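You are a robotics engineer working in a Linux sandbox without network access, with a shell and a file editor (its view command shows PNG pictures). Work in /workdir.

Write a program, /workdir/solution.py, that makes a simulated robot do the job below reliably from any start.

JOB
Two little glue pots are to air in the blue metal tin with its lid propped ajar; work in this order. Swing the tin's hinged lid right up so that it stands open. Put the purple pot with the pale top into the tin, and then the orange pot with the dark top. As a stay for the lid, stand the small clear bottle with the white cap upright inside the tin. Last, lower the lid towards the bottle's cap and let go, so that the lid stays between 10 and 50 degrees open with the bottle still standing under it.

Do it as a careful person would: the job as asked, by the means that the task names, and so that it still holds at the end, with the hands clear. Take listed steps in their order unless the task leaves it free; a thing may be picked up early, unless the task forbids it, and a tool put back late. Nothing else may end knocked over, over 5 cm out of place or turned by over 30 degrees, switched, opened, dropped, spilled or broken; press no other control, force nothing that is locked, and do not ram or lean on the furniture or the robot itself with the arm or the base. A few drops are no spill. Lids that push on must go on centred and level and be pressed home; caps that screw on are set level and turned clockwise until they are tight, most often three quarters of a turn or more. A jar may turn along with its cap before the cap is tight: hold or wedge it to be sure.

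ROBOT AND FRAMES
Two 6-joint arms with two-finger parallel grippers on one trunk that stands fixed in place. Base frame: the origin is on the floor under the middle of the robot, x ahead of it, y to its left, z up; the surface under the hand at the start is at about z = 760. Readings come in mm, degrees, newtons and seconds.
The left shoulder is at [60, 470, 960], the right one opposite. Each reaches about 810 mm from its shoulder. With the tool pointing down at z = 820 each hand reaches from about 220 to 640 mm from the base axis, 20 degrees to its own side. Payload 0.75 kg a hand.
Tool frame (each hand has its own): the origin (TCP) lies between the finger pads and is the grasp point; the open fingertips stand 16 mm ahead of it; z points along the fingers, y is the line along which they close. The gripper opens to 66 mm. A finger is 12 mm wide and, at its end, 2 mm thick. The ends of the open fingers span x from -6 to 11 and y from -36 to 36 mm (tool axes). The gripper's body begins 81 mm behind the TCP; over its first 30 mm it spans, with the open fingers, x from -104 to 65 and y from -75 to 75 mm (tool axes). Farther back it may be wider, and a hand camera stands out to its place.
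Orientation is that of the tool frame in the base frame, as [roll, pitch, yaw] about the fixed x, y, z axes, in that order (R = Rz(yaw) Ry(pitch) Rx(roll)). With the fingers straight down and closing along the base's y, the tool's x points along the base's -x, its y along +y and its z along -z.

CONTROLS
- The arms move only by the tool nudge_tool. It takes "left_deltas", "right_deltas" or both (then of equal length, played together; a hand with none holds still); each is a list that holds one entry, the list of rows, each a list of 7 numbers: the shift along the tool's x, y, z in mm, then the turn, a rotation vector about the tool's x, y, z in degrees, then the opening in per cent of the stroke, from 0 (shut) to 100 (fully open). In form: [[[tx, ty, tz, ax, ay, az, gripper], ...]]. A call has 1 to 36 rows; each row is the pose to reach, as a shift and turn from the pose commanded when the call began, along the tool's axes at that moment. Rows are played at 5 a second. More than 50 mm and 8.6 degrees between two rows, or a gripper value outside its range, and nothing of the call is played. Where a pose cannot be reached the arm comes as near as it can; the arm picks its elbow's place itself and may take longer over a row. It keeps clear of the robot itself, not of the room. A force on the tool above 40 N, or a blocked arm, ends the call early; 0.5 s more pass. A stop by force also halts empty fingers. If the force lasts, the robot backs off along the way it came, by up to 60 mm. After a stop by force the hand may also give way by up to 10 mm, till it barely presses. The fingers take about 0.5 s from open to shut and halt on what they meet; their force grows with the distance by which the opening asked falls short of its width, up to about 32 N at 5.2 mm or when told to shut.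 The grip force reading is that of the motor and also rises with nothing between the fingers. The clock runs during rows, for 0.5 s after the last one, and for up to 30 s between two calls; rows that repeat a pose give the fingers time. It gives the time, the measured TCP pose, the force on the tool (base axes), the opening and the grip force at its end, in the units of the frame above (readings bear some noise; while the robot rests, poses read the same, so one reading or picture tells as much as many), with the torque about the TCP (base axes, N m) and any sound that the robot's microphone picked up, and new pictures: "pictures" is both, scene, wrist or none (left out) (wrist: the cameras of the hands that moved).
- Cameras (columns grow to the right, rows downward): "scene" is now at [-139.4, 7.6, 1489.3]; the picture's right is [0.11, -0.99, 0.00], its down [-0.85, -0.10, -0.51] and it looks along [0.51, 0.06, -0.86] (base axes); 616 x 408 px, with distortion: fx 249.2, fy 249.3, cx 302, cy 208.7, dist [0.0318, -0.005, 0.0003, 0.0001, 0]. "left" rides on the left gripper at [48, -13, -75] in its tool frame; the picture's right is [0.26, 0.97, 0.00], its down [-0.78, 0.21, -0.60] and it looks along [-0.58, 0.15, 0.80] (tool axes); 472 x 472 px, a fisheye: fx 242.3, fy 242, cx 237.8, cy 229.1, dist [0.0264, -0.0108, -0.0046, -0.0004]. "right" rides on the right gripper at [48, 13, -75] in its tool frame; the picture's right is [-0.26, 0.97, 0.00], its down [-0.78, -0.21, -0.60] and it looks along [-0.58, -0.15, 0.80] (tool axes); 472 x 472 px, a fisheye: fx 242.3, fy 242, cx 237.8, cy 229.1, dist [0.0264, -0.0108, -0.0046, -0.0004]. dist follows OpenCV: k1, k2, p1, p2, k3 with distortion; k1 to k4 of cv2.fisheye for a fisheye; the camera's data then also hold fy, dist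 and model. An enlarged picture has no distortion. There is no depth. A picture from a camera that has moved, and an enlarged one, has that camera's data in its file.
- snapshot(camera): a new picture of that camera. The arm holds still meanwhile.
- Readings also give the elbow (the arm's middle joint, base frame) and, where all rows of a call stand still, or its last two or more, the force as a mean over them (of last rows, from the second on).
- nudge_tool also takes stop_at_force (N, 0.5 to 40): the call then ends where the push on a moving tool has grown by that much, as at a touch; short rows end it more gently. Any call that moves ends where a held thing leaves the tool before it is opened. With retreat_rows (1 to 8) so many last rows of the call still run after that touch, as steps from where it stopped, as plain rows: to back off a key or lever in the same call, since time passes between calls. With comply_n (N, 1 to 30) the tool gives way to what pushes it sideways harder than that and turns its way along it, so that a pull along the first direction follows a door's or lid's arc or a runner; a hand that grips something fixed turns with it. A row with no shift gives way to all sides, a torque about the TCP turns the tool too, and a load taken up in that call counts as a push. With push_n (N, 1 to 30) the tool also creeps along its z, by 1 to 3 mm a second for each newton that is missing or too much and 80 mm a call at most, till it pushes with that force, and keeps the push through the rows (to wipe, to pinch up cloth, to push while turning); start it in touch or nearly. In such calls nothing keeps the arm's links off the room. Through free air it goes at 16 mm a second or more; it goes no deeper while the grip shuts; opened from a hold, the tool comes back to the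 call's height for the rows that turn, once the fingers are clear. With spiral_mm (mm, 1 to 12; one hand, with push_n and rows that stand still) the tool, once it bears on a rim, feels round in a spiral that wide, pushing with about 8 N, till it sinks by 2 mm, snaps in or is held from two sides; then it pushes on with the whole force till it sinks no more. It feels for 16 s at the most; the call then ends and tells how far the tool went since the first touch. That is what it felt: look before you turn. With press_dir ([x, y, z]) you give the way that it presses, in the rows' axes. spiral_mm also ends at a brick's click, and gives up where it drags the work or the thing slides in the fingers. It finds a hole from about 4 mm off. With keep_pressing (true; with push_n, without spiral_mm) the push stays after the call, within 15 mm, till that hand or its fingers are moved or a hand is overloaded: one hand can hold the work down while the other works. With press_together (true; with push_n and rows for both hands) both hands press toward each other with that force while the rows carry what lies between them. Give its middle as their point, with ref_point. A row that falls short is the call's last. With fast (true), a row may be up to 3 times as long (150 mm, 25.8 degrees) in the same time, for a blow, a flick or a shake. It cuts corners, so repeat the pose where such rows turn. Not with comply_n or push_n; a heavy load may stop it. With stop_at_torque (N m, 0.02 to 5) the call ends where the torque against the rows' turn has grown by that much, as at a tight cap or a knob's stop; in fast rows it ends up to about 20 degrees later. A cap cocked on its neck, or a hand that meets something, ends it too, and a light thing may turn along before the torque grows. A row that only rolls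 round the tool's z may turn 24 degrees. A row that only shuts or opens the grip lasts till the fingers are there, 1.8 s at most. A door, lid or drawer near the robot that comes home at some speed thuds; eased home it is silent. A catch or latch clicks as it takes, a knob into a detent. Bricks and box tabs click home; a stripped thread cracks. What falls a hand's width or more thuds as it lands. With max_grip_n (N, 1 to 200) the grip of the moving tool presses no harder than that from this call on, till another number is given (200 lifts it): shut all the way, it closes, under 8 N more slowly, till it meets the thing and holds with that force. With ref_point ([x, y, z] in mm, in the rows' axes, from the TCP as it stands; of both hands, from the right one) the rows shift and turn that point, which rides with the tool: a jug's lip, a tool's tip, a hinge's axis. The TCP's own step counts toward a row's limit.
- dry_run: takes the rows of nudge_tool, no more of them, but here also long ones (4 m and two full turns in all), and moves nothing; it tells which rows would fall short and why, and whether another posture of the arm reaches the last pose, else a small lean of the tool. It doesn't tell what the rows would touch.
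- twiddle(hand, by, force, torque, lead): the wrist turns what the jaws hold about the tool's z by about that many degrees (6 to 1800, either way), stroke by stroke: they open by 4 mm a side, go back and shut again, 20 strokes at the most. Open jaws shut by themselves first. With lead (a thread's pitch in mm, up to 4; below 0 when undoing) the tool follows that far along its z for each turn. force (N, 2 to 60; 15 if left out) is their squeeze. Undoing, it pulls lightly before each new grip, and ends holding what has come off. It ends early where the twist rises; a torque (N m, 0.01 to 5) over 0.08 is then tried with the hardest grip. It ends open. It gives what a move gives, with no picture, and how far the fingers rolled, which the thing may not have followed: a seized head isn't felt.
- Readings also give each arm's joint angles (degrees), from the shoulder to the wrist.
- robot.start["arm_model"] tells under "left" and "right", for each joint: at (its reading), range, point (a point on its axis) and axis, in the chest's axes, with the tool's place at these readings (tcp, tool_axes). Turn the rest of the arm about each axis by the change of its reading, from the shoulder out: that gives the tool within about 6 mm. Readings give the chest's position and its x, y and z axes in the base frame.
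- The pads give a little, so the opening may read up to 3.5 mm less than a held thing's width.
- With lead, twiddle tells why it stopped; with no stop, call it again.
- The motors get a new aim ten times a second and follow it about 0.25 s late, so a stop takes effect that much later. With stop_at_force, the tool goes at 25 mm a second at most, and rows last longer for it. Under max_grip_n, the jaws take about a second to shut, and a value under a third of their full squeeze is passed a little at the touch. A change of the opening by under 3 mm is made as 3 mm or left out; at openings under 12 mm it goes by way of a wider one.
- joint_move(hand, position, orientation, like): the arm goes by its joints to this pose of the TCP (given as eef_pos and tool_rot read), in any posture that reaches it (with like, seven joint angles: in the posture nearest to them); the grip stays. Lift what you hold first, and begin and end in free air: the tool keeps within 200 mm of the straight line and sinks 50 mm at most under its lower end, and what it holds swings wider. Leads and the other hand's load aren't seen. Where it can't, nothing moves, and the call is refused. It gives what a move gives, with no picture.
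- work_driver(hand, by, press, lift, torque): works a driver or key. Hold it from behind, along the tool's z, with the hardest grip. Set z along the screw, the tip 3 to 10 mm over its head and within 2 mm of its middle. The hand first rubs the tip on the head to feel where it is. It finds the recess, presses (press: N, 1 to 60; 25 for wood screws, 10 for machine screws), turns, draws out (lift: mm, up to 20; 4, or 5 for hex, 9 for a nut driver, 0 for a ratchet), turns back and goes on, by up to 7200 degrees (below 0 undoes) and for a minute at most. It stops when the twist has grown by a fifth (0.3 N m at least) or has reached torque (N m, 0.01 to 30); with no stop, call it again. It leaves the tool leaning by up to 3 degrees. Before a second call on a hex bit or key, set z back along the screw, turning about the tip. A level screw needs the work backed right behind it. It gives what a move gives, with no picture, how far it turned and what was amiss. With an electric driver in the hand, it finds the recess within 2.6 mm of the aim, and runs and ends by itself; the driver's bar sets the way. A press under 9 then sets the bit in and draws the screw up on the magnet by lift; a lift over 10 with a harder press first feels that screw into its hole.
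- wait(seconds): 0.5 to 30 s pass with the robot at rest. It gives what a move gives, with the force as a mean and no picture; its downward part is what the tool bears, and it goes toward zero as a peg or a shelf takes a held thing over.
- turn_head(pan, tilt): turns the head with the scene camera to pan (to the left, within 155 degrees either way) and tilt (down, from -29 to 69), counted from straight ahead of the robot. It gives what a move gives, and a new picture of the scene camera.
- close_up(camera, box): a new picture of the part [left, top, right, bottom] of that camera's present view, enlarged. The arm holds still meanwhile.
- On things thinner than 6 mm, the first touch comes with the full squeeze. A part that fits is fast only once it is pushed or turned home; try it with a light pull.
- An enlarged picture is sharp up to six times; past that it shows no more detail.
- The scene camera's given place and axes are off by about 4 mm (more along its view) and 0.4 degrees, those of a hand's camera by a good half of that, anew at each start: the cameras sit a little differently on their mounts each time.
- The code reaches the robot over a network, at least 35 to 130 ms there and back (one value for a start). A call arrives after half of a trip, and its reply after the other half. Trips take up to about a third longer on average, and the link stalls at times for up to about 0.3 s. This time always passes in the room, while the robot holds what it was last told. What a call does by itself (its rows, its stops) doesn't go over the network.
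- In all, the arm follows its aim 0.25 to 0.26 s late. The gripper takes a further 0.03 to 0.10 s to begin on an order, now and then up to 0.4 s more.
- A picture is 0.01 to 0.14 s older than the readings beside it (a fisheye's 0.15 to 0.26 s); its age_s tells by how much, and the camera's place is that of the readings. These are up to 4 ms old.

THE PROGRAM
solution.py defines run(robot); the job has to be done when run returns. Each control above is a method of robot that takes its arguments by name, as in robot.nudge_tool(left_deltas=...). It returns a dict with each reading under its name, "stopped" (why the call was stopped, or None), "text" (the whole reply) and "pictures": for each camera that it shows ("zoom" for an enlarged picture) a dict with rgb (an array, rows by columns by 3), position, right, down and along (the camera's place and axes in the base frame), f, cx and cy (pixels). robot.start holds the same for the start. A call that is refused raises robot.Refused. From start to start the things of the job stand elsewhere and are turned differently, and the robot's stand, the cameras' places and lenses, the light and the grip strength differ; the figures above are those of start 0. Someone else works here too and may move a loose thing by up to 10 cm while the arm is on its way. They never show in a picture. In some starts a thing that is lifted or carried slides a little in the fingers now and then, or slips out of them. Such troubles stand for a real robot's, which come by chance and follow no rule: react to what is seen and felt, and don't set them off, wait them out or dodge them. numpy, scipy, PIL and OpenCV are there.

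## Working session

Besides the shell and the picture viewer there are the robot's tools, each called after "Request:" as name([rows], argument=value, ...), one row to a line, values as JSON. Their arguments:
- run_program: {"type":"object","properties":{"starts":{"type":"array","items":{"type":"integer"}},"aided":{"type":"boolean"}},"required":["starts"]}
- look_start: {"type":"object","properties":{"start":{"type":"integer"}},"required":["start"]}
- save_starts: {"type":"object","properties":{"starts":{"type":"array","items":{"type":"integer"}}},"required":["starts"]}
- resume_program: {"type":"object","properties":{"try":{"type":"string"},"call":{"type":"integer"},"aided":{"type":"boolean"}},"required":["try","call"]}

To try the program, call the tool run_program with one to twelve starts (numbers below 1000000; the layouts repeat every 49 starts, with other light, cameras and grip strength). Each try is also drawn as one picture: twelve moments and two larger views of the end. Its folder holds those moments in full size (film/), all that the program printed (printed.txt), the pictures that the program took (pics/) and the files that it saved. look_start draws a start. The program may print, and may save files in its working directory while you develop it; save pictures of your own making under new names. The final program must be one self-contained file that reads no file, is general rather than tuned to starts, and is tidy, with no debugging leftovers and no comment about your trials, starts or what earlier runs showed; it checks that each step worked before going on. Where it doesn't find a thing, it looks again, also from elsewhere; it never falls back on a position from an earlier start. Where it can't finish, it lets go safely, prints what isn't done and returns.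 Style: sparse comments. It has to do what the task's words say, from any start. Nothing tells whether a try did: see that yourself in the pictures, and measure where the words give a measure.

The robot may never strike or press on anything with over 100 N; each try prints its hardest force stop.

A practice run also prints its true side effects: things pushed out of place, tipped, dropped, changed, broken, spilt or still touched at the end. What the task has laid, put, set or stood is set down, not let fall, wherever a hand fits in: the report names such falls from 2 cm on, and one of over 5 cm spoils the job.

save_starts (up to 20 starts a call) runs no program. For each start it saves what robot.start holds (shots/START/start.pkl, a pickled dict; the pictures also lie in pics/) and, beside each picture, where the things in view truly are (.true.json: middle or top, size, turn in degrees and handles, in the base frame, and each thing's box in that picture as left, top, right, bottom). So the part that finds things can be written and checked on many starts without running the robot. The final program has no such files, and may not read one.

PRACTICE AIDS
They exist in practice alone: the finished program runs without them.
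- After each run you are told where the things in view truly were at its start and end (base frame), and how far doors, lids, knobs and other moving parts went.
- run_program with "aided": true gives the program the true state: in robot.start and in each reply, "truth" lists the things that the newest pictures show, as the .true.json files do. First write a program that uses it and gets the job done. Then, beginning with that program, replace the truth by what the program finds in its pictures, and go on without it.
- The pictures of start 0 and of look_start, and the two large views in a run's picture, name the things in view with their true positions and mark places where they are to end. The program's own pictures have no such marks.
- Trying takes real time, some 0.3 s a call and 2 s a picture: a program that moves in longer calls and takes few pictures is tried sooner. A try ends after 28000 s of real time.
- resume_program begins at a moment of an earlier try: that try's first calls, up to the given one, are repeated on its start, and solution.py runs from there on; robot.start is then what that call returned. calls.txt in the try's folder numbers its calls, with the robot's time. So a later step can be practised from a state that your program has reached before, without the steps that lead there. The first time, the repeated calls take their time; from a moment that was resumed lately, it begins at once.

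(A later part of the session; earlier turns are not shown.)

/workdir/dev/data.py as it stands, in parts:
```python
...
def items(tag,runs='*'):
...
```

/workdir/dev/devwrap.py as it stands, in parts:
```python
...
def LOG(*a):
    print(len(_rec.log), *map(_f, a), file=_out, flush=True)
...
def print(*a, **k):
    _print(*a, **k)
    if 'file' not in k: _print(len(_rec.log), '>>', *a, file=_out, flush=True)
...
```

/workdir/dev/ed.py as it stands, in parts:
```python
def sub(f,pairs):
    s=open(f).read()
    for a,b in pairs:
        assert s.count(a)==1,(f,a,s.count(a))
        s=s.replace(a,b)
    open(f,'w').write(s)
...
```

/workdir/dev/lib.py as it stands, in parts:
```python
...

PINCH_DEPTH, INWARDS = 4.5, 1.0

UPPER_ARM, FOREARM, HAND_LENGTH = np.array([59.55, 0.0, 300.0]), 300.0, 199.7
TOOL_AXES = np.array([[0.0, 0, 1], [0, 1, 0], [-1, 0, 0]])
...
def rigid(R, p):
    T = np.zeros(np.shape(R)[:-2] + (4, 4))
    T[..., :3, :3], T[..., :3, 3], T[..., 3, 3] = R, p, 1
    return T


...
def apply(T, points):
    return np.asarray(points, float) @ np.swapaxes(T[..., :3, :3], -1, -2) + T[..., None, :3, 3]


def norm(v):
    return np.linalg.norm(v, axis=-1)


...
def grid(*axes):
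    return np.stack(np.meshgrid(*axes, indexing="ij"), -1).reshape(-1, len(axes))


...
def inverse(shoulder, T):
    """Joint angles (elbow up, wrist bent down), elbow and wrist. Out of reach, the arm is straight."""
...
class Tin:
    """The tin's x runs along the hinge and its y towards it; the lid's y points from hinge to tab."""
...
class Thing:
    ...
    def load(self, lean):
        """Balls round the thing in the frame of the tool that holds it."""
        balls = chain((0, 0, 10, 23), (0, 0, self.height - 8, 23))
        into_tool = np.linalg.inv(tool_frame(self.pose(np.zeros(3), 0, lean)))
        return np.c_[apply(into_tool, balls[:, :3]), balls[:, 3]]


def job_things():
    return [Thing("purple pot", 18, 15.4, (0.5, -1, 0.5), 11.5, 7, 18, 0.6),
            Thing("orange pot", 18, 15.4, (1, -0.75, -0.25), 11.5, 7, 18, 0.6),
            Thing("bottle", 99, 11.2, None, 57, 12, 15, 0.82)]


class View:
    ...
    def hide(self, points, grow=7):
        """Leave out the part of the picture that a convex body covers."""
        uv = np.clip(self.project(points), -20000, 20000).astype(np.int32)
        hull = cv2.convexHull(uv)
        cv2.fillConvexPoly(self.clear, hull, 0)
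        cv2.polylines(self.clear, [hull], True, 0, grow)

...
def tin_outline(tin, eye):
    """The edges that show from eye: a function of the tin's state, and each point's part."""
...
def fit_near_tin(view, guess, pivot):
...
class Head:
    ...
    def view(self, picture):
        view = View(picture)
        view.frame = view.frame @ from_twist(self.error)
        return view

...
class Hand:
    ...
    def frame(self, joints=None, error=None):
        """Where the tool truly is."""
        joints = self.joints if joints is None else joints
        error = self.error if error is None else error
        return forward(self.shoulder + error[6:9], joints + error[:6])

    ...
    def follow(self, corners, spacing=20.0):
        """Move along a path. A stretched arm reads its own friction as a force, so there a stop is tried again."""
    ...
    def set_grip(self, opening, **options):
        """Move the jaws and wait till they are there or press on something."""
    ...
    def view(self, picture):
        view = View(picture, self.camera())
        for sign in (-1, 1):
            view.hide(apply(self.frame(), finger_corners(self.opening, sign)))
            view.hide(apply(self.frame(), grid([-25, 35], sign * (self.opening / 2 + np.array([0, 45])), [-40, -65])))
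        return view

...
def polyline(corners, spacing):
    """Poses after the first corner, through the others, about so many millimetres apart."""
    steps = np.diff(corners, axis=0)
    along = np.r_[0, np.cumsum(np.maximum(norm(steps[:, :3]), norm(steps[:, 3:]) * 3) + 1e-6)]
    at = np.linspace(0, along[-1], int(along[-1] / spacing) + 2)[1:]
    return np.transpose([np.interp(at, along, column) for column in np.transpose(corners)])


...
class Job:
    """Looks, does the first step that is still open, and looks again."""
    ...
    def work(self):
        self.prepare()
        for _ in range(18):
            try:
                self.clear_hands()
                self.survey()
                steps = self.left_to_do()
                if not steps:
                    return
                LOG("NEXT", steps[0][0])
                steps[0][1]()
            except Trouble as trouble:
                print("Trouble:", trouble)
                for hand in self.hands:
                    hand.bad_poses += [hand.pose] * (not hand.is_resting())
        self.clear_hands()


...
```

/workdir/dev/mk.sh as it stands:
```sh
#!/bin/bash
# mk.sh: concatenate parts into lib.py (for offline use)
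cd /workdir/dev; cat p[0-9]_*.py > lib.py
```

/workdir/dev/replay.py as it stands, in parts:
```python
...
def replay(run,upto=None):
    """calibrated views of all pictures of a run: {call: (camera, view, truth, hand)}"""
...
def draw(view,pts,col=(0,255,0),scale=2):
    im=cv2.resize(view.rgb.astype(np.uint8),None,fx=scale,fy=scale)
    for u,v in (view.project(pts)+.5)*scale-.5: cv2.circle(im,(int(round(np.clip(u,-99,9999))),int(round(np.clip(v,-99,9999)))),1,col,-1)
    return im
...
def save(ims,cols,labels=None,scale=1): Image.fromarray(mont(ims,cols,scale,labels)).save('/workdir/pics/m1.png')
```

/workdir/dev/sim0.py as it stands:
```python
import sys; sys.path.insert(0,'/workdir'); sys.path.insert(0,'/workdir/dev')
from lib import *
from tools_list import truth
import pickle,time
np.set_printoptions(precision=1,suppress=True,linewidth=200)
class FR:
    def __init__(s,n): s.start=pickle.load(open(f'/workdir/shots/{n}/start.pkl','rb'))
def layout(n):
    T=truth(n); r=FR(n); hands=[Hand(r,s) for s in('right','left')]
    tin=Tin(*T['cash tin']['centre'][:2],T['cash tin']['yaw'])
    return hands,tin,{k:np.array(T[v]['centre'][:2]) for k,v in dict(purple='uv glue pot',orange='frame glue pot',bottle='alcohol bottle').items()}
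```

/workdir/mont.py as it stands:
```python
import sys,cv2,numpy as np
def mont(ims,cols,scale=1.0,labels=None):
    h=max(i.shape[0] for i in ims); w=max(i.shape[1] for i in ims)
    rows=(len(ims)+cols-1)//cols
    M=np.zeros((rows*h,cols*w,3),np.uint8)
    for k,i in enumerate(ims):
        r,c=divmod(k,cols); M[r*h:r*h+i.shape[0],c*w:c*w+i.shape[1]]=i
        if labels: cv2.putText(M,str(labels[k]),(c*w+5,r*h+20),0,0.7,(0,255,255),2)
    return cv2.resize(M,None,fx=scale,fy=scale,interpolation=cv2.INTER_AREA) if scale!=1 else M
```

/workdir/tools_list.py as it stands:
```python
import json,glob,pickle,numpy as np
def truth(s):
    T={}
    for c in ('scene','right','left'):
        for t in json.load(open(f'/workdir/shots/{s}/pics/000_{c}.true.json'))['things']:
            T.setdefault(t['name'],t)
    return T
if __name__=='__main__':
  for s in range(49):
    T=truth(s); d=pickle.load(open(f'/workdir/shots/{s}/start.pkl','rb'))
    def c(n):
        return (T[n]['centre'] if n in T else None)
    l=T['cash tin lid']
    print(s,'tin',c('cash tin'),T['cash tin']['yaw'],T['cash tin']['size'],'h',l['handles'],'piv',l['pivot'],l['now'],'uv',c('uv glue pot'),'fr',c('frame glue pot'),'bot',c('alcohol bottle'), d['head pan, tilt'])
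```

```bash
cd /workdir/dev && sed -i 's/183\.5,1/183,1/g' sw2.py && python sw2.py 018 2>&1 | cut -c1-330; python sw.py 018 | cut -c1-220
```

```text
start155 right -1 0.00  -0: d=5.0,5.0 x=0.0 (y183 z1) | 52: d=5.8,5.9 x=-0.1 (y183 z0) | 104: d=6.9,6.8 x=2.9 (y182 z-2)
start155 right -1 0.00  105: d=6.2,5.9 x=-0.9 (y182 z2) | 52: d=4.2,4.1 x=-2.8 (y181 z3) | 20: d=2.3,2.4 x=-1.8 (y181 z4)
start157 right -1 -0.00 0: d=4.1,4.3 x=0.2 (y183 z2) | 52: d=6.0,6.1 x=-1.2 (y182 z0) | 105: d=7.9,8.2 x=1.7 (y181 z-2)
start157 right -1 -0.00 105: d=6.2,6.2 x=0.7 (y182 z0) | 52: d=4.0,4.0 x=-1.7 (y182 z3) | 20: d=1.7,1.4 x=-1.8 (y180 z4)
start164 right 1 -8.00  0: d=0.5,7.7 x=0.6 (y183 z2) | 51: d=1.3,8.3 x=-1.1 (y184 z1) | 86: d=1.1,5.4 x=-1.9 (y184 z-1) | 103: d=0.0,4.0 x=-0.7 (y183 z-2)
start164 left -1 -0.00  105: d=5.2,5.1 x=-1.6 (y182 z2) | 52: d=2.1,2.0 x=-3.6 (y180 z4) | 20: d=-0.7,-0.8 x=-1.0 (y179 z5)
start165 right -1 -4.00 -0: d=6.8,3.4 x=-0.3 (y183 z1) | 53: d=8.7,5.1 x=-0.3 (y182 z-1) | 105: d=9.9,6.7 x=4.1 (y181 z-4)
start165 right -1 -4.00 105: d=5.7,2.0 x=0.6 (y184 z1) | 51: d=4.7,0.7 x=-1.6 (y182 z4) | 16: d=0.9,-3.0 x=-1.5 (y179 z6)
start167 left 1 -0.00 [ 0: d=2.7,2.9 x=0.4 (y185 z3) | 54: d=3.0,3.2 x=-0.4 (y184 z-0) | 104: d=1.3,1.5 x=-1.0 (y182 z-3)
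start167 left 1 -0.00 [ 105: d=4.1,3.8 x=0.7 (y184 z-0) | 52: d=7.4,7.2 x=1.0 (y182 z3) | 17: d=7.4,7.2 x=3.8 (y180 z5)
start173 left 1 8.00 [2 -0: d=7.1,0.0 x=0.6 (y183 z3) | 52: d=6.8,0.4 x=-1.5 (y184 z-0)
start173 left 1 0.00 [6 98: d=5.5,5.4 x=-1.3 (y182 z1) | 43: d=7.9,8.0 x=3.9 (y179 z4) | 14: d=6.7,6.6 x=4.8 (y178 z3)
start182 right -1 4.00  -0: d=-0.3,3.4 x=1.1 (y184 z4)
start182 right 1 -4.00  0: d=3.9,7.2 x=-0.9 (y184 z0) | 52: d=4.9,8.7 x=-1.0 (y183 z-1) | 97: d=3.3,7.8 x=0.0 (y183 z0) | 104: d=3.5,7.7 x=-0.0 (y183 z0)
start182 right -1 4.00  105: d=3.2,6.7 x=-1.8 (y181 z2) | 62: d=4.3,7.7 x=-1.4 (y181 z1) | 20: d=2.5,6.1 x=-2.0 (y181 z2)
start186 right -1 0.00  0: d=5.5,5.5 x=0.8 (y184 z1) | 52: d=6.8,6.7 x=0.9 (y183 z-1) | 105: d=7.1,6.9 x=3.4 (y181 z-2)
start186 right -1 0.00  105: d=7.0,7.2 x=1.0 (y181 z-0) | 52: d=5.3,5.2 x=-2.2 (y181 z2) | 24: d=3.2,3.1 x=-2.4 (y181 z3)
start191 right 1 -4.00  0: d=4.1,7.4 x=-0.1 (y183 z0) | 50: d=4.3,7.7 x=-0.7 (y183 z-0) | 83: d=3.6,6.3 x=-1.9 (y182 z-1) | 104: d=0.8,3.3 x=-2.6 (y181 z-3)
start191 left -1 -0.00  105: d=5.5,5.3 x=-0.1 (y183 z1) | 52: d=3.2,3.1 x=-2.4 (y181 z3) | 20: d=0.0,0.0 x=-1.3 (y179 z4)
start195 left -1 0.00 [ -0: d=3.3,3.2 x=-0.6 (y182 z3) | 52: d=5.9,5.7 x=0.4 (y183 z0) | 105: d=7.3,7.1 x=4.4 (y181 z-3)
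start195 left -1 0.00 [ 105: d=5.9,5.8 x=-0.9 (y182 z2) | 52: d=4.5,4.5 x=-2.7 (y181 z3) | 20: d=1.9,1.9 x=-2.4 (y181 z5)
start155 52 136 right -1 0.00 [-24. -24. -24. -24. -24. -24. -24. -24.] 1.55 | 52:(0,1,0) 104:(0,1,0) 105:(0,1,0) | lid 104.00 [-0.  -0.4  0.4] 49.80
start155 131 136 right -1 0.00 [-24. -24. -24. -24. -24. -24. -24.] 0.76 | 52:(0,0,0) 20:(-0,-1,0) | lid 19.69 [ 1.5 -0.1 -1. ] 49.80
start157 76 162 right -1 -0.00 [-36. -36. -36. -32. -32. -32. -32. -32.] 2.37 | 52:(1,0,0) 105:(1,0,0) 105:(1,0,0) | lid 104.00 [ 0.8 -0.9  1.7] 49.70
start157 202 162 right -1 -0.00 [-32. -32. -32. -32. -32. -32. -36.] 1.12 | 105:(-0,1,0) 52:(-0,1,0) 20:(-0,-3,1) 20:(-1,-3,0) | lid 19.83 [-0.2  0.1 -1.5] 49.90
start164 49 56 right 1 -8.00 [ 12.   8.   0. -12. -12.   4.  36.  52.] 3.77 | 0:(0,0,0) 51:(0,1,-2) 86:(-7,5,-6) 103:(-9,7,-5) 105:(-9,7,-5) | lid 104.00 [-0.1 -0.4 -2.7] 50.20
start164 130 51 left -1 -0.00 [-44. -44. -44. -44. -44. -52. -56.] 2.04 | 105:(0,0,0) 52:(0,0,0) 20:(-0,-4,0) | lid 19.79 [ 0.8  0.3 -1.6] 49.90
start165 50 -161 right -1 -4.00 [-36. -36. -40. -40. -40. -40. -36. -28.] 3.96 | 53:(-1,0,0) 105:(-0,2,0) 105:(0,3,0) | lid 104.00 [0.5 0.3 1.4] 50.00
start165 150 -161 right -1 -4.00 [-24. -36. -40. -40. -40. -40. -40.] 2.90 | 105:(-1,0,0) 51:(-2,-0,0) 16:(-2,-2,0) | lid 16.74 [-2.   2.2 -2.3] 49.70
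start167 52 -116 left 1 -0.00 [56. 68. 68. 68. 68. 68. 68. 72.] 0.95 | 0:(0,0,0) 54:(-0,1,0) 104:(-0,1,0) 105:(-0,1,0) | lid 104.00 [ 1.7  1.5 -0.6] 49.90
start167 140 -116 left 1 -0.00 [76. 72. 72. 72. 72. 72. 68.] 0.81 | 105:(0,0,0) 52:(0,0,0) 17:(-0,-2,0) 17:(-1,-3,0) | lid 16.98 [-2.2 -1.  -1.9] 49.90
start173 51 -143 left 1 8.00 [20. 20. 20. 32. 36. 48. 60. 68.] 3.93 | 52:(-1,2,1) 98:(-3,3,2) | Trouble: the left hand has lost its hold
start173 131 -141 left 1 0.00 [64. 52. 40. 32. 28. 28.] 1.49 | 43:(0,-1,0) 14:(0,-4,0) 14:(0,-4,0) | lid 14.71 [-0.6  0.5  0.3] 49.80
start182 52 61 right -1 4.00 [  4.   0.  -8. -20. -32. -44. -60. -84.] 1.68 | -0:(1,-0,1) | rouble: the right hand has lost its hold
start182 70 62 right 1 -4.00 [  4.   0.  -8. -20. -32. -44. -60. -84.] 1.84 | -0:(-0,1,-1) 52:(-1,-0,-1) 97:(-1,0,-1) 104:(-0,1,-1) 105:(-0,1,-1) | lid 104.00 [-0.1  0.2 -0.8] 49.90
start182 149 61 right -1 4.00 [-84. -60. -48. -36. -24. -12. -12.] 1.59 | 62:(-2,1,0) 20:(-1,0,0) 20:(-1,0,0) | lid 19.77 [ 1.8 -1.5  0.3] 49.90
start186 72 98 right -1 0.00 [-16. -16. -16. -16. -16. -16. -16. -16.] 1.24 | 0:(0,0,0) 52:(-1,1,0) 105:(-1,1,0) 105:(-1,1,0) | lid 104.00 [-0.5  0.2  1.1] 50.00
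start186 148 98 right -1 0.00 [-20. -20. -20. -20. -20. -20.] 0.62 | 105:(0,1,0) 52:(0,1,0) 24:(-0,-1,0) 24:(-0,-1,0) | lid 23.76 [ 2.  -1.2 -0.6] 49.80
start191 50 56 right 1 -4.00 [ 12.   4.  -4. -16. -16.   8.  44.  60.] 2.62 | -0:(0,0,-1) 50:(-1,1,-1) 83:(-2,2,-2) 104:(-2,3,-1) 105:(-2,3,-1) | lid 104.00 [ 1.  -1.3  0.5] 49.80
start191 130 55 left -1 -0.00 [-44. -44. -44. -44. -48. -52. -56.] 2.15 | 105:(1,1,0) 52:(1,1,0) 20:(-1,-4,0) | lid 19.67 [ 1.2  1.1 -1.6] 49.90
start195 50 19 left -1 0.00 [ -4.  -4.  -4.  -4.  -4.  -4.  -4. -12.] 0.89 | -0:(1,-0,0) 52:(0,0,0) 105:(0,1,0) | lid 104.00 [-0.3  0.6  1.6] 50.00
start195 148 19 left -1 0.00 [-16.  -8.  -8.  -8.  -8.  -8.  -8.] 0.52 | 105:(0,0,0) 52:(0,0,0) 20:(1,-1,0) 20:(1,-1,0) | lid 19.58 [-0.7 -1.8 -2.3] 50.00
```

```bash
cd /workdir/runs && grep -hE "wrist tin|at tab| swing |Trouble|lid 1" 018_start182/log.txt | cut -c1-150 | head -14; echo; for s in 164 173 167 195; do grep -hE "wrist tin|at tab|Trouble" 018_start$s/log.txt | cut -c1-150 | head -4; done; grep -A3 -B3 Trouble 018_start173/log.txt | cut -c1-200
```

```text
45 swing right -1 4.00 [  4.   0.  -8. -20. -32. -44. -60. -84.] 1.68
47 wrist tin Tin(406.8,-70.7,61.6,-0.0) -0.35 all=1.00
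49 wrist tin Tin(406.5,-70.8,61.6,-0.0) -0.56 all=1.00
52 at tab [-1.2 -1.3 -0.4]
54 >> Trouble: the right hand has lost its hold
64 swing right 1 -4.00 [  4.   0.  -8. -20. -32. -44. -60. -84.] 1.84
67 wrist tin Tin(407.5,-67.9,61.9,-0.0) -0.44 all=0.97
69 wrist tin Tin(407.2,-67.8,61.8,-0.0) -0.42 all=0.96
70 at tab [0.4 1.1 0.5]
74   T cash tin lid 104.00
74 lid 104.00 [-0.1  0.2 -0.8] 49.90
75   T cash tin lid 105.00
92 wrist tin Tin(407.0,-68.5,61.4,105.0) -0.09 all=1.00
112 wrist tin Tin(406.7,-67.9,61.5,105.0) -0.06 all=1.00

46 wrist tin Tin(423.7,-61.7,55.6,-0.0) -0.87 all=0.97
48 wrist tin Tin(423.1,-61.2,55.6,-0.0) -0.54 all=0.98
49 at tab [-0.3  0.1 -1.3]
72 wrist tin Tin(413.7,-65.1,51.2,105.0) -0.04 all=1.00
48 wrist tin Tin(461.1,-11.6,-142.5,0.0) 0.11 all=0.97
50 wrist tin Tin(461.1,-11.8,-142.5,0.0) 0.68 all=0.98
51 at tab [-0.2 -0.2 -0.3]
54 >> Trouble: the left hand has lost its hold
49 wrist tin Tin(427.5,-18.9,-116.4,0.0) 1.00 all=0.94
51 wrist tin Tin(428.0,-17.5,-116.5,0.0) 1.36 all=1.00
52 at tab [ 1.2 -0.5  0.2]
66 >> Trouble: the purple pot is not where it should be
47 wrist tin Tin(440.1,186.7,18.7,0.0) 2.09 all=1.00
49 wrist tin Tin(440.5,186.5,18.9,0.0) 1.26 all=0.94
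50 at tab [-0.1 -0.4  0.1]
71 wrist tin Tin(439.0,190.6,18.6,105.0) 0.49 all=1.00
54   # nudge_tool ['stopped in row 20 (left hand): the held thing left the tool; the commanded pose is now the measured one']
54   T cash tin lid 98.20
54   T cash tin [467.0, -16.0, 795.0] -141.00 0
54 >> Trouble: the left hand has lost its hold
62 scene tin Tin(463.3,-11.8,-140.6,97.8) 0.96
63 spot purple pot 0.96 [ 324.7 -295.7  760. ] False
64 spot orange pot 0.97 [ 301.1 -204.2  760. ] False
```

```bash
cd /workdir/runs && sed -n '/^45 swing/,/^64 swing/p' 018_start182/log.txt | cut -c1-220; cd ../dev; cat replay.py show.py; python - <<'E'
import pickle,numpy as np
st,log=pickle.load(open('/workdir/runs/018_start182/log.pkl','rb'))
for i in range(50,56):
    n,k,r=log[i-1]
    print(i,n,{a:(len(b[0]) if 'deltas' in a else b) for a,b in k.items()},r['time_s'],r['right_eef_pos'],r['right_tool_rot'],r['right_force'],r['right_grip_width'],r['right_gripper_force'],r['stopped'])
E
```

```text
45 swing right -1 4.00 [  4.   0.  -8. -20. -32. -44. -60. -84.] 1.68
47 wrist tin Tin(406.8,-70.7,61.6,-0.0) -0.35 all=1.00
49 wrist tin Tin(406.5,-70.8,61.6,-0.0) -0.56 all=1.00
52 at tab [-1.2 -1.3 -0.4]
53   T cash tin [410.0, -72.0, 795.0] 62.00 0
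54   # nudge_tool ['stopped in row 3 (right hand): the held thing left the tool; the commanded pose is now the measured one']
54 >> Trouble: the right hand has lost its hold
61 scene tin Tin(409.9,-68.6,61.9,0.0) 1.05
62 spot purple pot 0.92 [ 270.6 -310.3  760. ] False
63 spot orange pot 0.96 [ 374.3 -360.7  760. ] False
64 spot bottle 1.00 [385.9 115.2 760. ] False
64 NEXT open the lid
64 swing right 1 -4.00 [  4.   0.  -8. -20. -32. -44. -60. -84.] 1.84
from sim0 import *
from PIL import Image
from mont import mont
def replay(run,upto=None):
    """calibrated views of all pictures of a run: {call: (camera, view, truth, hand)}"""
    st,log=pickle.load(open(f'/workdir/runs/{run}/log.pkl','rb'))
    class R: start=st
    hands={s:Hand(R,s) for s in('right','left')}; head=Head(R); T={}; out={}
    tiles=[r['pictures']['zoom'] for n,k,r in log if n=='close_up'][:4]
    bench=BenchMap([View(t) for t in tiles]); pics={'right':[],'left':[]}; cal=False
    for i,(n,k,r) in enumerate(log[:upto],1):
        T=dict(T)
        for t in r.get('truth') or []: T[t['name']]=t
        if 'right_tool_rot' in r: last=r
        for cam,p in (r.get('pictures') or {}).items():
            cam=k.get('camera',cam)
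            if cam in hands:
                h=hands[cam]; h.reading=last; h.sight(p,bench); pics[cam].append(p)
                if len(pics[cam])==6: h.find_fingertips(pics[cam])
                if len(pics['left'])==6 and not cal:
                    cal=True; calibrate_scene(head,list(hands.values()),bench); bench=BenchMap([head.view(t) for t in tiles])
                if cal: out[i]=(cam,h.view(p),T,copy(h))
            elif cal: out[i]=(cam,head.view(p),T,None)
    return out
def draw(view,pts,col=(0,255,0),scale=2):
    im=cv2.resize(view.rgb.astype(np.uint8),None,fx=scale,fy=scale)
    for u,v in (view.project(pts)+.5)*scale-.5: cv2.circle(im,(int(round(np.clip(u,-99,9999))),int(round(np.clip(v,-99,9999)))),1,col,-1)
    return im
def crop(im,view,c,half,scale=2):
    u,v=((view.project(c))*scale).astype(int); im=np.pad(im,((half,half),(half,half),(0,0)))
    u=np.clip(u,0,im.shape[1]-2*half); v=np.clip(v,0,im.shape[0]-2*half)
    return im[v:v+2*half,u:u+2*half]
def save(ims,cols,labels=None,scale=1): Image.fromarray(mont(ims,cols,scale,labels)).save('/workdir/pics/m1.png')
import sys,pickle,numpy as np; sys.path.insert(0,'/workdir')
from mont import mont
from PIL import Image
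# show.py run call call ... (call numbers as in log.txt; nearest earlier picture)
st,log=pickle.load(open(f'/workdir/runs/{sys.argv[1]}/log.pkl','rb'))
ims=[];lab=[]
for a in sys.argv[2:]:
    i=int(a)-1
    while not log[i][2].get('pictures'): i-=1
    for k,p in log[i][2]['pictures'].items(): ims.append(np.asarray(p['rgb'],np.uint8)); lab.append(f'{i+1} {k}')
cols=min(len(ims),3 if max(i.shape[1] for i in ims)>500 else 4)
Image.fromarray(mont(ims,cols,min(1,1500/(cols*max(i.shape[1] for i in ims))),lab)).save('/workdir/pics/m1.png')
50 nudge_tool {'right_deltas': 5} 116.0 [496.5, -120.6, 842.9] [175.6, -2.6, 151.9] [16.2, 12.1, -3.9] 66.0 0.0 None
51 nudge_tool {'right_deltas': 2} 117.0 [494.2, -121.4, 843.4] [175.7, -2.6, 151.9] [22.2, 15.6, -3.2] 66.0 0.0 None
52 nudge_tool {'right_deltas': 2} 118.0 [496.6, -118.5, 844.8] [175.3, -2.5, 152.1] [-18.4, -14.3, 0.4] 66.0 0.1 None
53 nudge_tool {'right_deltas': 6, 'max_grip_n': 15} 119.8 [498.1, -118.4, 847.7] [175.3, -2.4, 152.3] [-1.8, -2.3, -0.7] 49.9 13.1 None
54 nudge_tool {'right_deltas': 25} 121.6 [494.7, -118.5, 866.3] [175.2, -2.6, 151.8] [-7.0, -6.2, -2.3] 26.9 0.1 stopped in row 3 (right hand): the held thing left the tool; the commanded pose is now the measured one
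55 nudge_tool {'right_deltas': 6} 123.4 [494.9, -118.8, 866.2] [175.2, -2.5, 151.8] [3.2, 1.2, -3.0] 47.8 0.1 None
```

```bash
cd /workdir/dev && cat > g1.py <<'E'
from sim0 import *
import glob
rows=[]
for d in sorted(sum((glob.glob(f'/workdir/runs/{p}*') for p in sys.argv[1:]),[])):
    st,log=pickle.load(open(d+'/log.pkl','rb'))
    last=st
    for i,(n,k,r) in enumerate(log,1):
        if n=='nudge_tool' and 'max_grip_n' in k:
            s='left' if 'left_deltas' in k else 'right'
            F=lambda r: rigid(Rotation.from_euler('xyz',r[s+'_tool_rot'],degrees=True).as_matrix(),r[s+'_eef_pos'])
            a,b=F(last),F(r); sh=np.array([60,470 if s=='left' else -470,960.])
            dd=b[:3,3]-a[:3,3]; q0,_,w=inverse(sh,a); q1=inverse(sh,b)[0]
            cmd=np.array(k[s+'_deltas'][0][-1][:3])@a[:3,:3].T
            rows.append((r[s+'_grip_width'],*dd,dd@a[:3,2],norm(w-sh),*(q1-q0),*last[s+'_force'],*r[s+'_force'],*cmd))
        if 'left_force' in r: last=r
R=np.array(rows); np.set_printoptions(precision=2,suppress=True,linewidth=200)
for nm,m in (('tab',R[:,0]>42),('thing',R[:,0]<42)):
    print(nm,m.sum(),'mean',R[m,1:12].mean(0),'\n  sd',R[m,1:12].std(0))
m=R[:,0]>42
np.set_printoptions(precision=1)
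for r in R[m][np.argsort(-np.abs(R[m,4]))][:10]: print(r[1:5],int(r[5]),r[6:12].round(2).tolist(),r[12:15],r[15:18],r[18:])
E
python g1.py 016 018
```

```text
tab 43 mean [ -0.13  -0.04   0.01  -0.   519.36   0.    -0.03   0.05   0.02  -0.03  -0.05] 
  sd [ 0.39  0.31  0.62  0.54 63.24  0.04  0.05  0.17  0.19  0.16  0.22]
thing 79 mean [ -0.02   0.02  -0.08   0.08 386.49   0.     0.     0.02  -0.03  -0.03   0.05] 
  sd [ 0.4   0.54  0.6   0.48 80.65  0.06  0.04  0.11  0.2   0.13  0.22]
[ 1.5  0.1  2.9 -2.9] 555 [-0.06, 0.1, -0.76, -0.1, 0.64, -0.19] [-18.4 -14.3   0.4] [-1.8 -2.3 -0.7] [ 3.1  0.6 10.7]
[-0.4  0.2 -1.4  1.4] 557 [-0.0, -0.01, 0.31, 0.16, -0.35, -0.1] [25.9 17.1 -2.6] [-3.7 -0.8  0.2] [  0.   -2.6 -10.9]
[-0.3  0.  -0.7  0.6] 556 [-0.0, -0.09, 0.34, 0.12, -0.21, -0.07] [4.8 3.4 7.1] [4.1 4.1 0.1] [-1.7 -0.  13.2]
[-0.3  0.7  0.2  0.5] 366 [0.08, 0.03, -0.02, 0.12, 0.07, -0.28] [-10.6  -7.9   6.5] [8.8 4.1 0.7] [-0.5 -1.3  6.4]
[-0.4 -0.2  0.4 -0.4] 442 [-0.02, -0.05, -0.01, -0.11, -0.02, 0.09] [ 0.1 -2.6  6.3] [-2.1  3.3 -0.9] [-0.6 -0.1 12.1]
[ 0.4  0.2 -0.3  0.4] 349 [0.01, 0.13, 0.01, 0.46, 0.12, -0.5] [-11.   -7.9   6.5] [2.  2.5 0.5] [-1.2 -1.3  6.3]
[-0.4  0.2 -0.2  0.4] 542 [-0.01, -0.08, 0.25, 0.15, -0.17, -0.12] [25.4  8.2 -4.9] [-14.7  -4.5  -0.1] [ 0.  -1.3 -8.5]
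[-0.1  0.  -0.4  0.4] 554 [0.04, -0.02, 0.13, -0.15, -0.14, 0.09] [ 22.1 -20.7  -2.7] [ 11.  -10.7   0. ] [ -1.8   0.4 -10.3]
[ 0.3  0.   0.5 -0.4] 562 [-0.0, -0.04, 0.0, -0.06, -0.05, 0.02] [22.7 18.2 -3.2] [13.3 11.5 -0.5] [  0.2  -1.4 -11.4]
[0.4 0.  0.  0.4] 556 [-0.04, 0.01, -0.0, -0.04, -0.04, 0.11] [-1.4 -1.   3.8] [-0.6 -1.   0.2] [-1.  -1.3 12.5]
```

```bash
cd /workdir/runs && grep -l "Trouble" 01[3-8]*/log.txt | while read f; do echo "$f: $(grep Trouble $f | cut -c1-60 | head -3 | tr '\n' ';')"; done; grep -h "T cash tin \[" 018_start165/log.txt | head -4;  grep -h "T uv" 018_start167/log.txt | head -3; cat ../dev/sim0.py; cat ../dev/t12.py
```

```text
013_start3/log.txt: 47 >> Trouble: the tin is not where it was;
014_start12/log.txt: 110 >> Trouble: the tin is not where it was;148 >> Trouble: the fingers did not get round the bottle;
014_start14/log.txt: 72 >> Trouble: the tin was not found;78 >> Trouble: the tin was not found;84 >> Trouble: the tin was not found;
014_start17/log.txt: 53 >> Trouble: the right hand was stopped: stopped in row 7 ;71 >> Trouble: the tin is not where it was;95 >> Trouble: the right hand was stopped: stopped in row 4 ;
014_start20/log.txt: 105 >> Trouble: the fingers did not get round the orange pot;148 >> Trouble: the fingers did not get round the bottle;
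014_start33/log.txt: 53 >> Trouble: the fingers did not get to the tab;63 >> Trouble: the tin is not where it was;82 >> Trouble: the left hand was stopped: stopped in row 6 (;
014_start8/log.txt: 41 >> Trouble: the tin was not found;52 >> Trouble: the fingers did not get to the tab;142 >> Trouble: the fingers did not get round the bottle;
016_start102/log.txt: 128 >> Trouble: the left hand closed to 42 mm instead of 34;
016_start113/log.txt: 64 >> Trouble: the purple pot is not where it should be;138 >> Trouble: the right hand has lost its hold;
016_start116/log.txt: 130 >> Trouble: the right hand has lost its hold;
016_start117/log.txt: 139 >> Trouble: the tin is not where it was;153 >> Trouble: the tin was not found;
016_start128/log.txt: 86 >> Trouble: the orange pot is not where it should be;122 >> Trouble: the tin is not where it was;
016_start133/log.txt: 47 >> Trouble: the tin is not where it was;
016_start137/log.txt: 88 >> Trouble: the right hand is held back;89 >> Trouble: the right hand is held back;90 >> Trouble: the right hand is held back;
016_start142/log.txt: 53 >> Trouble: the right hand has lost its hold;77 >> Trouble: the right hand closed to 18 mm instead of 50;103 >> Trouble: the right hand did not get to its place;
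018_start165/log.txt: 93 >> Trouble: the tin is not where it was;
018_start167/log.txt: 66 >> Trouble: the purple pot is not where it should be;
018_start173/log.txt: 54 >> Trouble: the left hand has lost its hold;
018_start182/log.txt: 54 >> Trouble: the right hand has lost its hold;
1   T cash tin [471.0, -52.0, 795.0] -161.00 0
52   T cash tin [472.0, -52.0, 795.0] -161.00 0
53   T cash tin [472.0, -54.0, 795.0] -161.00 0
54   T cash tin [472.0, -55.0, 795.0] -161.00 0
1   T uv glue pot [458.0, -316.0, 769.0]  0
65   T uv glue pot [440.0, -257.0, 769.0]  0
66   T uv glue pot [439.0, -254.0, 769.0]  0
import sys; sys.path.insert(0,'/workdir'); sys.path.insert(0,'/workdir/dev')
from lib import *
from tools_list import truth
import pickle,time
np.set_printoptions(precision=1,suppress=True,linewidth=200)
class FR:
    def __init__(s,n): s.start=pickle.load(open(f'/workdir/shots/{n}/start.pkl','rb'))
def layout(n):
    T=truth(n); r=FR(n); hands=[Hand(r,s) for s in('right','left')]
    tin=Tin(*T['cash tin']['centre'][:2],T['cash tin']['yaw'])
    return hands,tin,{k:np.array(T[v]['centre'][:2]) for k,v in dict(purple='uv glue pot',orange='frame glue pot',bottle='alcohol bottle').items()}
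from sim0 import *
for n in range(49):
    hands,tin,P=layout(n); t0=time.time()
    S=room_solids(tin.y,520)+[solid(np.eye(4),[*P[k],760],[*P[k],h],17) for k,h in(('purple',778),('orange',778),('bottle',859))]
    out=plan_swings(hands,tin,104,S)
    def span(o,tin): return norm(o.hand.posture(np.r_[o.pose(tin,o.angles),o.way_in(tin,tin.angle)])[2]-o.hand.shoulder).max()
    if not out: print(n,'NONE'); continue
    flat=[o for o in out if not o.tilt]
    f=lambda o:f'{o.hand.side[0]}{o.flip:+d}/{o.tilt:.0f} c{o.cost:.1f} s{span(o,tin):.0f} askew {(o.leans+o.angles-90)[::7].round()}'
    if span(out[0],tin)>572 or out[0].tilt: print(n,int(tin.x),int(tin.y),int(tin.yaw),f(out[0]),'|',f(flat[0]) if flat and out[0].tilt else '',flush=True)
```

```bash
cd /workdir/runs && sed -n '/^8[5-9] /,/^11[0-9] /p' 018_start165/log.txt | cut -c1-200 | head -40; cd ../dev; python show.py 018_start165 93
```

```text
85 spot orange pot 0.91 [ 456.7 -265.7  760. ] False
87 spot orange pot 0.99 [ 456.2 -265.9  760. ] False
88 at thing [-0.3 -0.   0.1]
89   T frame glue pot [457.0, -266.0, 769.0]  0
89 width 32.90
90   T frame glue pot [445.0, -278.0, 822.0]  0
91   T frame glue pot [314.0, -163.0, 827.0]  0
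92   T frame glue pot [454.0, -2.0, 867.0]  0
93 wrist tin Tin(470.2,-53.6,-160.6,105.0) -0.42 all=0.00
93 >> Trouble: the tin is not where it was
94 scene tin Tin(472.6,-53.5,-160.4,105.0) 1.01
95   T frame glue pot [317.0, -112.0, 827.0]  0
96   T frame glue pot [317.0, -112.0, 777.0]  0
97   T frame glue pot [316.0, -111.0, 769.0]  0
97 at floor [ 0.1 -0.3 -1. ] 32.90
101 spot orange pot 0.65 [ 316.2 -109.4  760. ] False
104 scene tin Tin(471.9,-53.0,-160.6,105.0) 0.93
105 spot orange pot 0.82 [ 316.2 -109.2  760. ] False
106 spot bottle 1.00 [412.5 179.9 760. ] False
106 NEXT put the orange pot into the tin
106 carry orange pot right 7.02 [ 317.8 -108.8  780.9   15.    10.     0. ] [437.  -85.4 784.9 -15.   10.    0. ] 4 888.01
108 spot orange pot 0.76 [ 316.6 -108.9  760. ] False
110 spot orange pot 0.87 [ 315.9 -108.9  760. ] False
```

View /workdir/pics/m1.png

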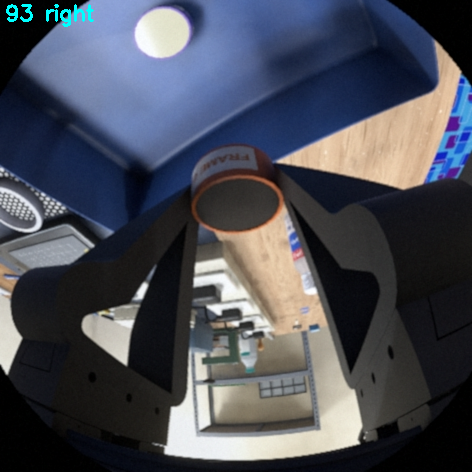

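```bash
cd /workdir/dev && cat > g2.py <<'E'
from replay import *
V=replay('018_start165',93); cam,view,T,h=V[93]
tin=Tin(470.2,-53.6,-160.6,105.0); thing=job_things()[1]
R=h.frame()[:3,:3]; lean=np.degrees(np.arccos(-R[2,2])); print(lean,h.frame()[:3,3],view.eye)
for L in (lean,-lean):
    v=copy(view); v.clear=view.clear.copy()
    balls=thing.load(L); v.hide(apply(h.frame(), (balls[:, None, :3] + 0.7 * balls[:, None, 3:] * grid(*[[-1, 1]] * 3)).reshape(-1, 3)))
    print(fit_near_tin(v,tin,h.frame()[:3,3]))
o,n=tin_outline(tin,view.eye)
v.rgb=v.rgb*(0.4+0.6*v.clear[...,None])
save([draw(v,o(tin)[0])],1)
E
python g2.py
```

```text
20.162433102812773 [453.3  -1.9 878.9] [441.5 -69.6 931.7]
(0, Tin(x=469.56606713553924, y=-53.82315507147655, yaw=-160.5889272687079, angle=105.0), np.float64(-0.1601709273189043))
(0, Tin(x=469.56606713553924, y=-53.82315507147655, yaw=-160.5889272687079, angle=105.0), np.float64(-0.1601709273189043))
```

View /workdir/pics/m1.png

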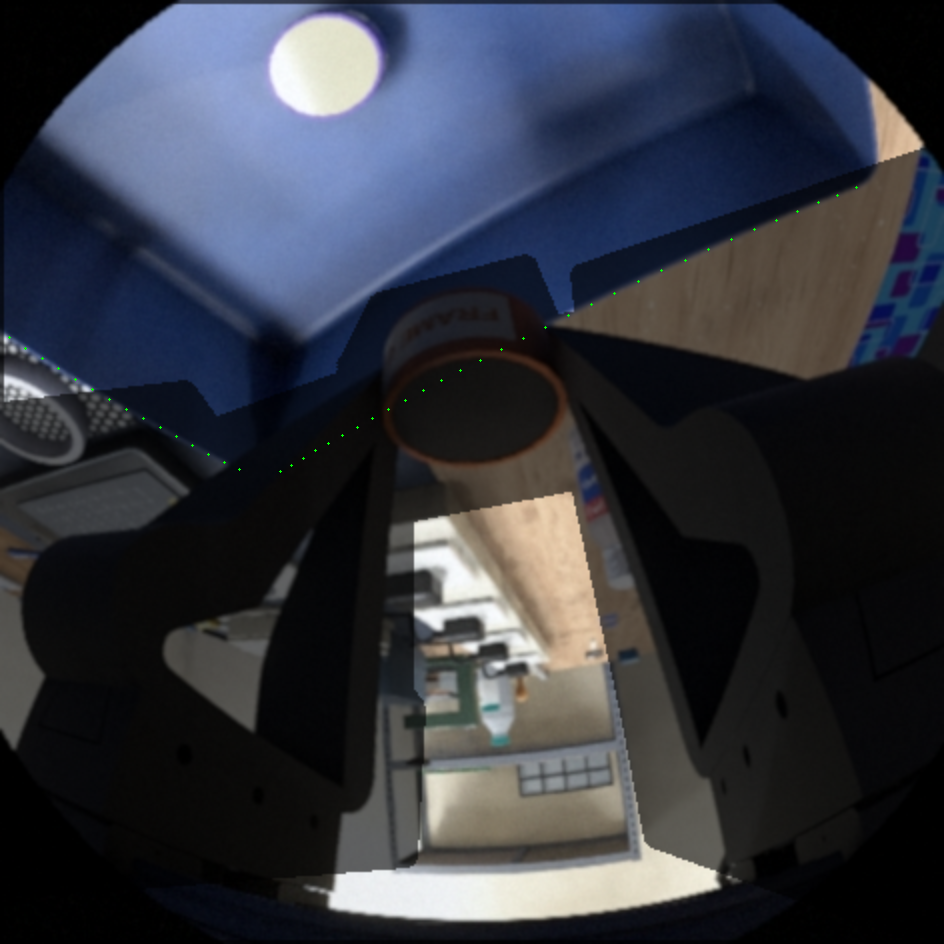

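```bash
cd /workdir/dev && cat > g3.py <<'E'
import pickle,glob,sys,numpy as np
# unexplained moves of things (not near a hand)
for d in sorted(sum((glob.glob(f'/workdir/runs/{p}*') for p in sys.argv[1:]),[])):
    try: st,log=pickle.load(open(d+'/log.pkl','rb'))
    except Exception: continue
    L={}; held=[]
    for i,(n,k,r) in enumerate(log,1):
        if 'left_gripper_force' in r: held=(held+[max(r['left_gripper_force'],r['right_gripper_force'])>4])[-3:]
        for t in r.get('truth') or []:
            if t['name'] in('cash tin','uv glue pot','frame glue pot','alcohol bottle'):
                c=np.array(t['centre']); p=L.get(t['name'])
                if p is not None and np.linalg.norm(c-p[0])>25 and (t['name']=='cash tin' or not any(held)): print(d[14:],i,t['name'],p[0],'->',c-p[0],'yaw',p[1],t['yaw'],'tilt',t.get('tilt'))
                L[t['name']]=(c,t['yaw'])
E
python g3.py 013 014 016 018; sed -n '/^13[6-9] /,/^160 /p' ../runs/016_start117/log.txt | cut -c1-160 | head -30
```

```text
013_start3 46 cash tin [428. -89. 795.] -> [-63.  -2.   0.] yaw -96.0 -96.0 tilt 0
014_start17 107 uv glue pot [ 436. -333.  769.] -> [29. 11.  0.] yaw 94.0 95.0 tilt 0
014_start17 109 uv glue pot [ 474. -319.  769.] -> [51. 20.  0.] yaw 95.0 91.0 tilt 0
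016_start113 63 uv glue pot [ 299. -352.  769.] -> [-17. -56.   0.] yaw 68.0 68.0 tilt 0
016_start128 85 frame glue pot [ 325. -329.  769.] -> [ 23. -51.   0.] yaw -163.0 -165.0 tilt 0
016_start142 53 cash tin [420. -66. 795.] -> [-22. -15.   0.] yaw 55.0 51.0 tilt 0
018_start167 65 uv glue pot [ 458. -316.  769.] -> [-18.  59.   0.] yaw 35.0 35.0 tilt 0
018_start167 67 uv glue pot [ 439. -254.  769.] -> [-10.  32.   0.] yaw 34.0 32.0 tilt 0
136 scene tin Tin(444.8,-60.7,12.7,0.0) 0.70
137 spot bottle 1.00 [403. 126. 760.] False
137 NEXT open the lid
137 swing right 1 -0.00 [36. 36. 36. 36. 36. 44. 56. 60.] 0.80
139 wrist tin Tin(445.1,-59.4,12.6,-0.0) -0.33 all=0.48 body=1.00 label=0.00 lid=0.84 tab=0.27
139 >> Trouble: the tin is not where it was
142 scene tin Tin(443.9,-59.5,12.6,0.0) 0.40
143 scene tin Tin(444.0,-59.7,12.7,0.0) 0.53
143 scene tin Tin(444.0,-59.7,12.7,0.0) 0.53
145 scene tin Tin(444.0,-59.7,12.7,0.0) 0.53
146 scene tin Tin(444.0,-59.7,12.7,0.0) 0.53
147 scene tin Tin(444.0,-59.7,12.7,0.0) 0.53
150 scene tin Tin(444.6,-60.2,12.7,0.0) 0.67
153 scene tin Tin(444.6,-60.2,12.7,0.0) 0.67
153 >> Trouble: the tin was not found
154 scene tin Tin(444.0,-59.5,12.6,0.0) 0.40
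155 scene tin Tin(445.6,-60.1,12.5,105.0) 0.60
155 scene tin Tin(445.6,-60.1,12.5,105.0) 0.79
157 scene tin Tin(445.6,-60.1,12.5,105.0) 0.79
158 scene tin Tin(445.6,-60.1,12.5,105.0) 0.79
159 scene tin Tin(445.6,-60.1,12.5,105.0) 0.79
162 scene tin Tin(445.6,-60.1,12.5,105.0) 0.79
165 scene tin Tin(445.6,-60.1,12.5,105.0) 0.79
166 spot bottle 1.00 [403.1 126.  760. ] False
166 NEXT put the bottle into the tin
166 carry bottle left 8.02 [403.4 125.9 822.2 -15.   35.    0. ] [384.  -92.5 826.2 -30.   35.    0. ] 6 921.89
168 bottle fit 0.93 [403.9 126.2 759.7] [403.1 126.  760. ]
170 bottle fit 0.90 [403.9 125.9 759.7] [403.9 126.2 760. ]
171 at thing [-0.1 -0.5  0.7]
172   T alcohol bottle [407.0, 130.0, 808.0]  1
```

```bash
cd /workdir/dev && cat ed.py && cat > x_drop.py <<'E'

# practice only: let go of each thing once on its way, to exercise the recovery
_DROP = ['purple pot', 'orange pot', 'bottle']
_sd = Job.set_down
def _set_down(self, hand, path, leave):
    thing = self.loads[hand]
    thing = thing[0] if isinstance(thing, tuple) else thing
    if thing.name in _DROP:
        _DROP.remove(thing.name)
        rng = np.random.default_rng(int(abs(self.tin.x) * 1000) + len(_DROP))
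        line = polyline(path, 15); k = int(rng.uniform(0.05, 0.95) * len(line))
        hand.follow(line[:k + 1], 15)
        width, hand.held_width, hand.grip = hand.held_width, None, 70
        LOG("DROP", thing.name, k, len(line), hand.pose)
        hand.follow(line[k:k + 4], 8)
        hand.grip, hand.held_width, path = 0, width, np.r_[line[k + 3:], line[-1:], line[-1:]]
        hand.set_grip(0)
    _sd(self, hand, path, leave)
Job.set_down = _set_down
E
cat > dev.sh <<'E'
#!/bin/bash
# dev.sh [-x extra.py] [RUN NCALLS]
cd /workdir/dev; ./mk.sh; cat lib.py devwrap.py > ../solution.py
while [ "$1" = -x ]; do cat $2 >> ../solution.py; shift 2; done
if [ -n "$1" ]; then echo "REPLAY = ('$1', $2)" >> ../solution.py; fi
python -m py_compile ../solution.py
E
python - <<'E'
from ed import sub
sub('p5_job.py',[("for _ in range(18):","for _ in range(ROUNDS):")])
sub('p1_geom.py',[("PINCH_DEPTH, INWARDS = 4.5, 1.0\n","PINCH_DEPTH, INWARDS = 4.5, 1.0\nROUNDS = 18\n")])
E
cp x_drop.py x_drop1.py; echo "ROUNDS = 8" >> x_drop1.py; ./dev.sh -x x_drop1.py
```

```text
def sub(f,pairs):
    s=open(f).read()
    for a,b in pairs:
        assert s.count(a)==1,(f,a,s.count(a))
        s=s.replace(a,b)
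    open(f,'w').write(s)
def between(f,a,b):
    s=open(f).read(); i=s.index(a); return s[i:s.index(b,i)] if b else s[i:]
```

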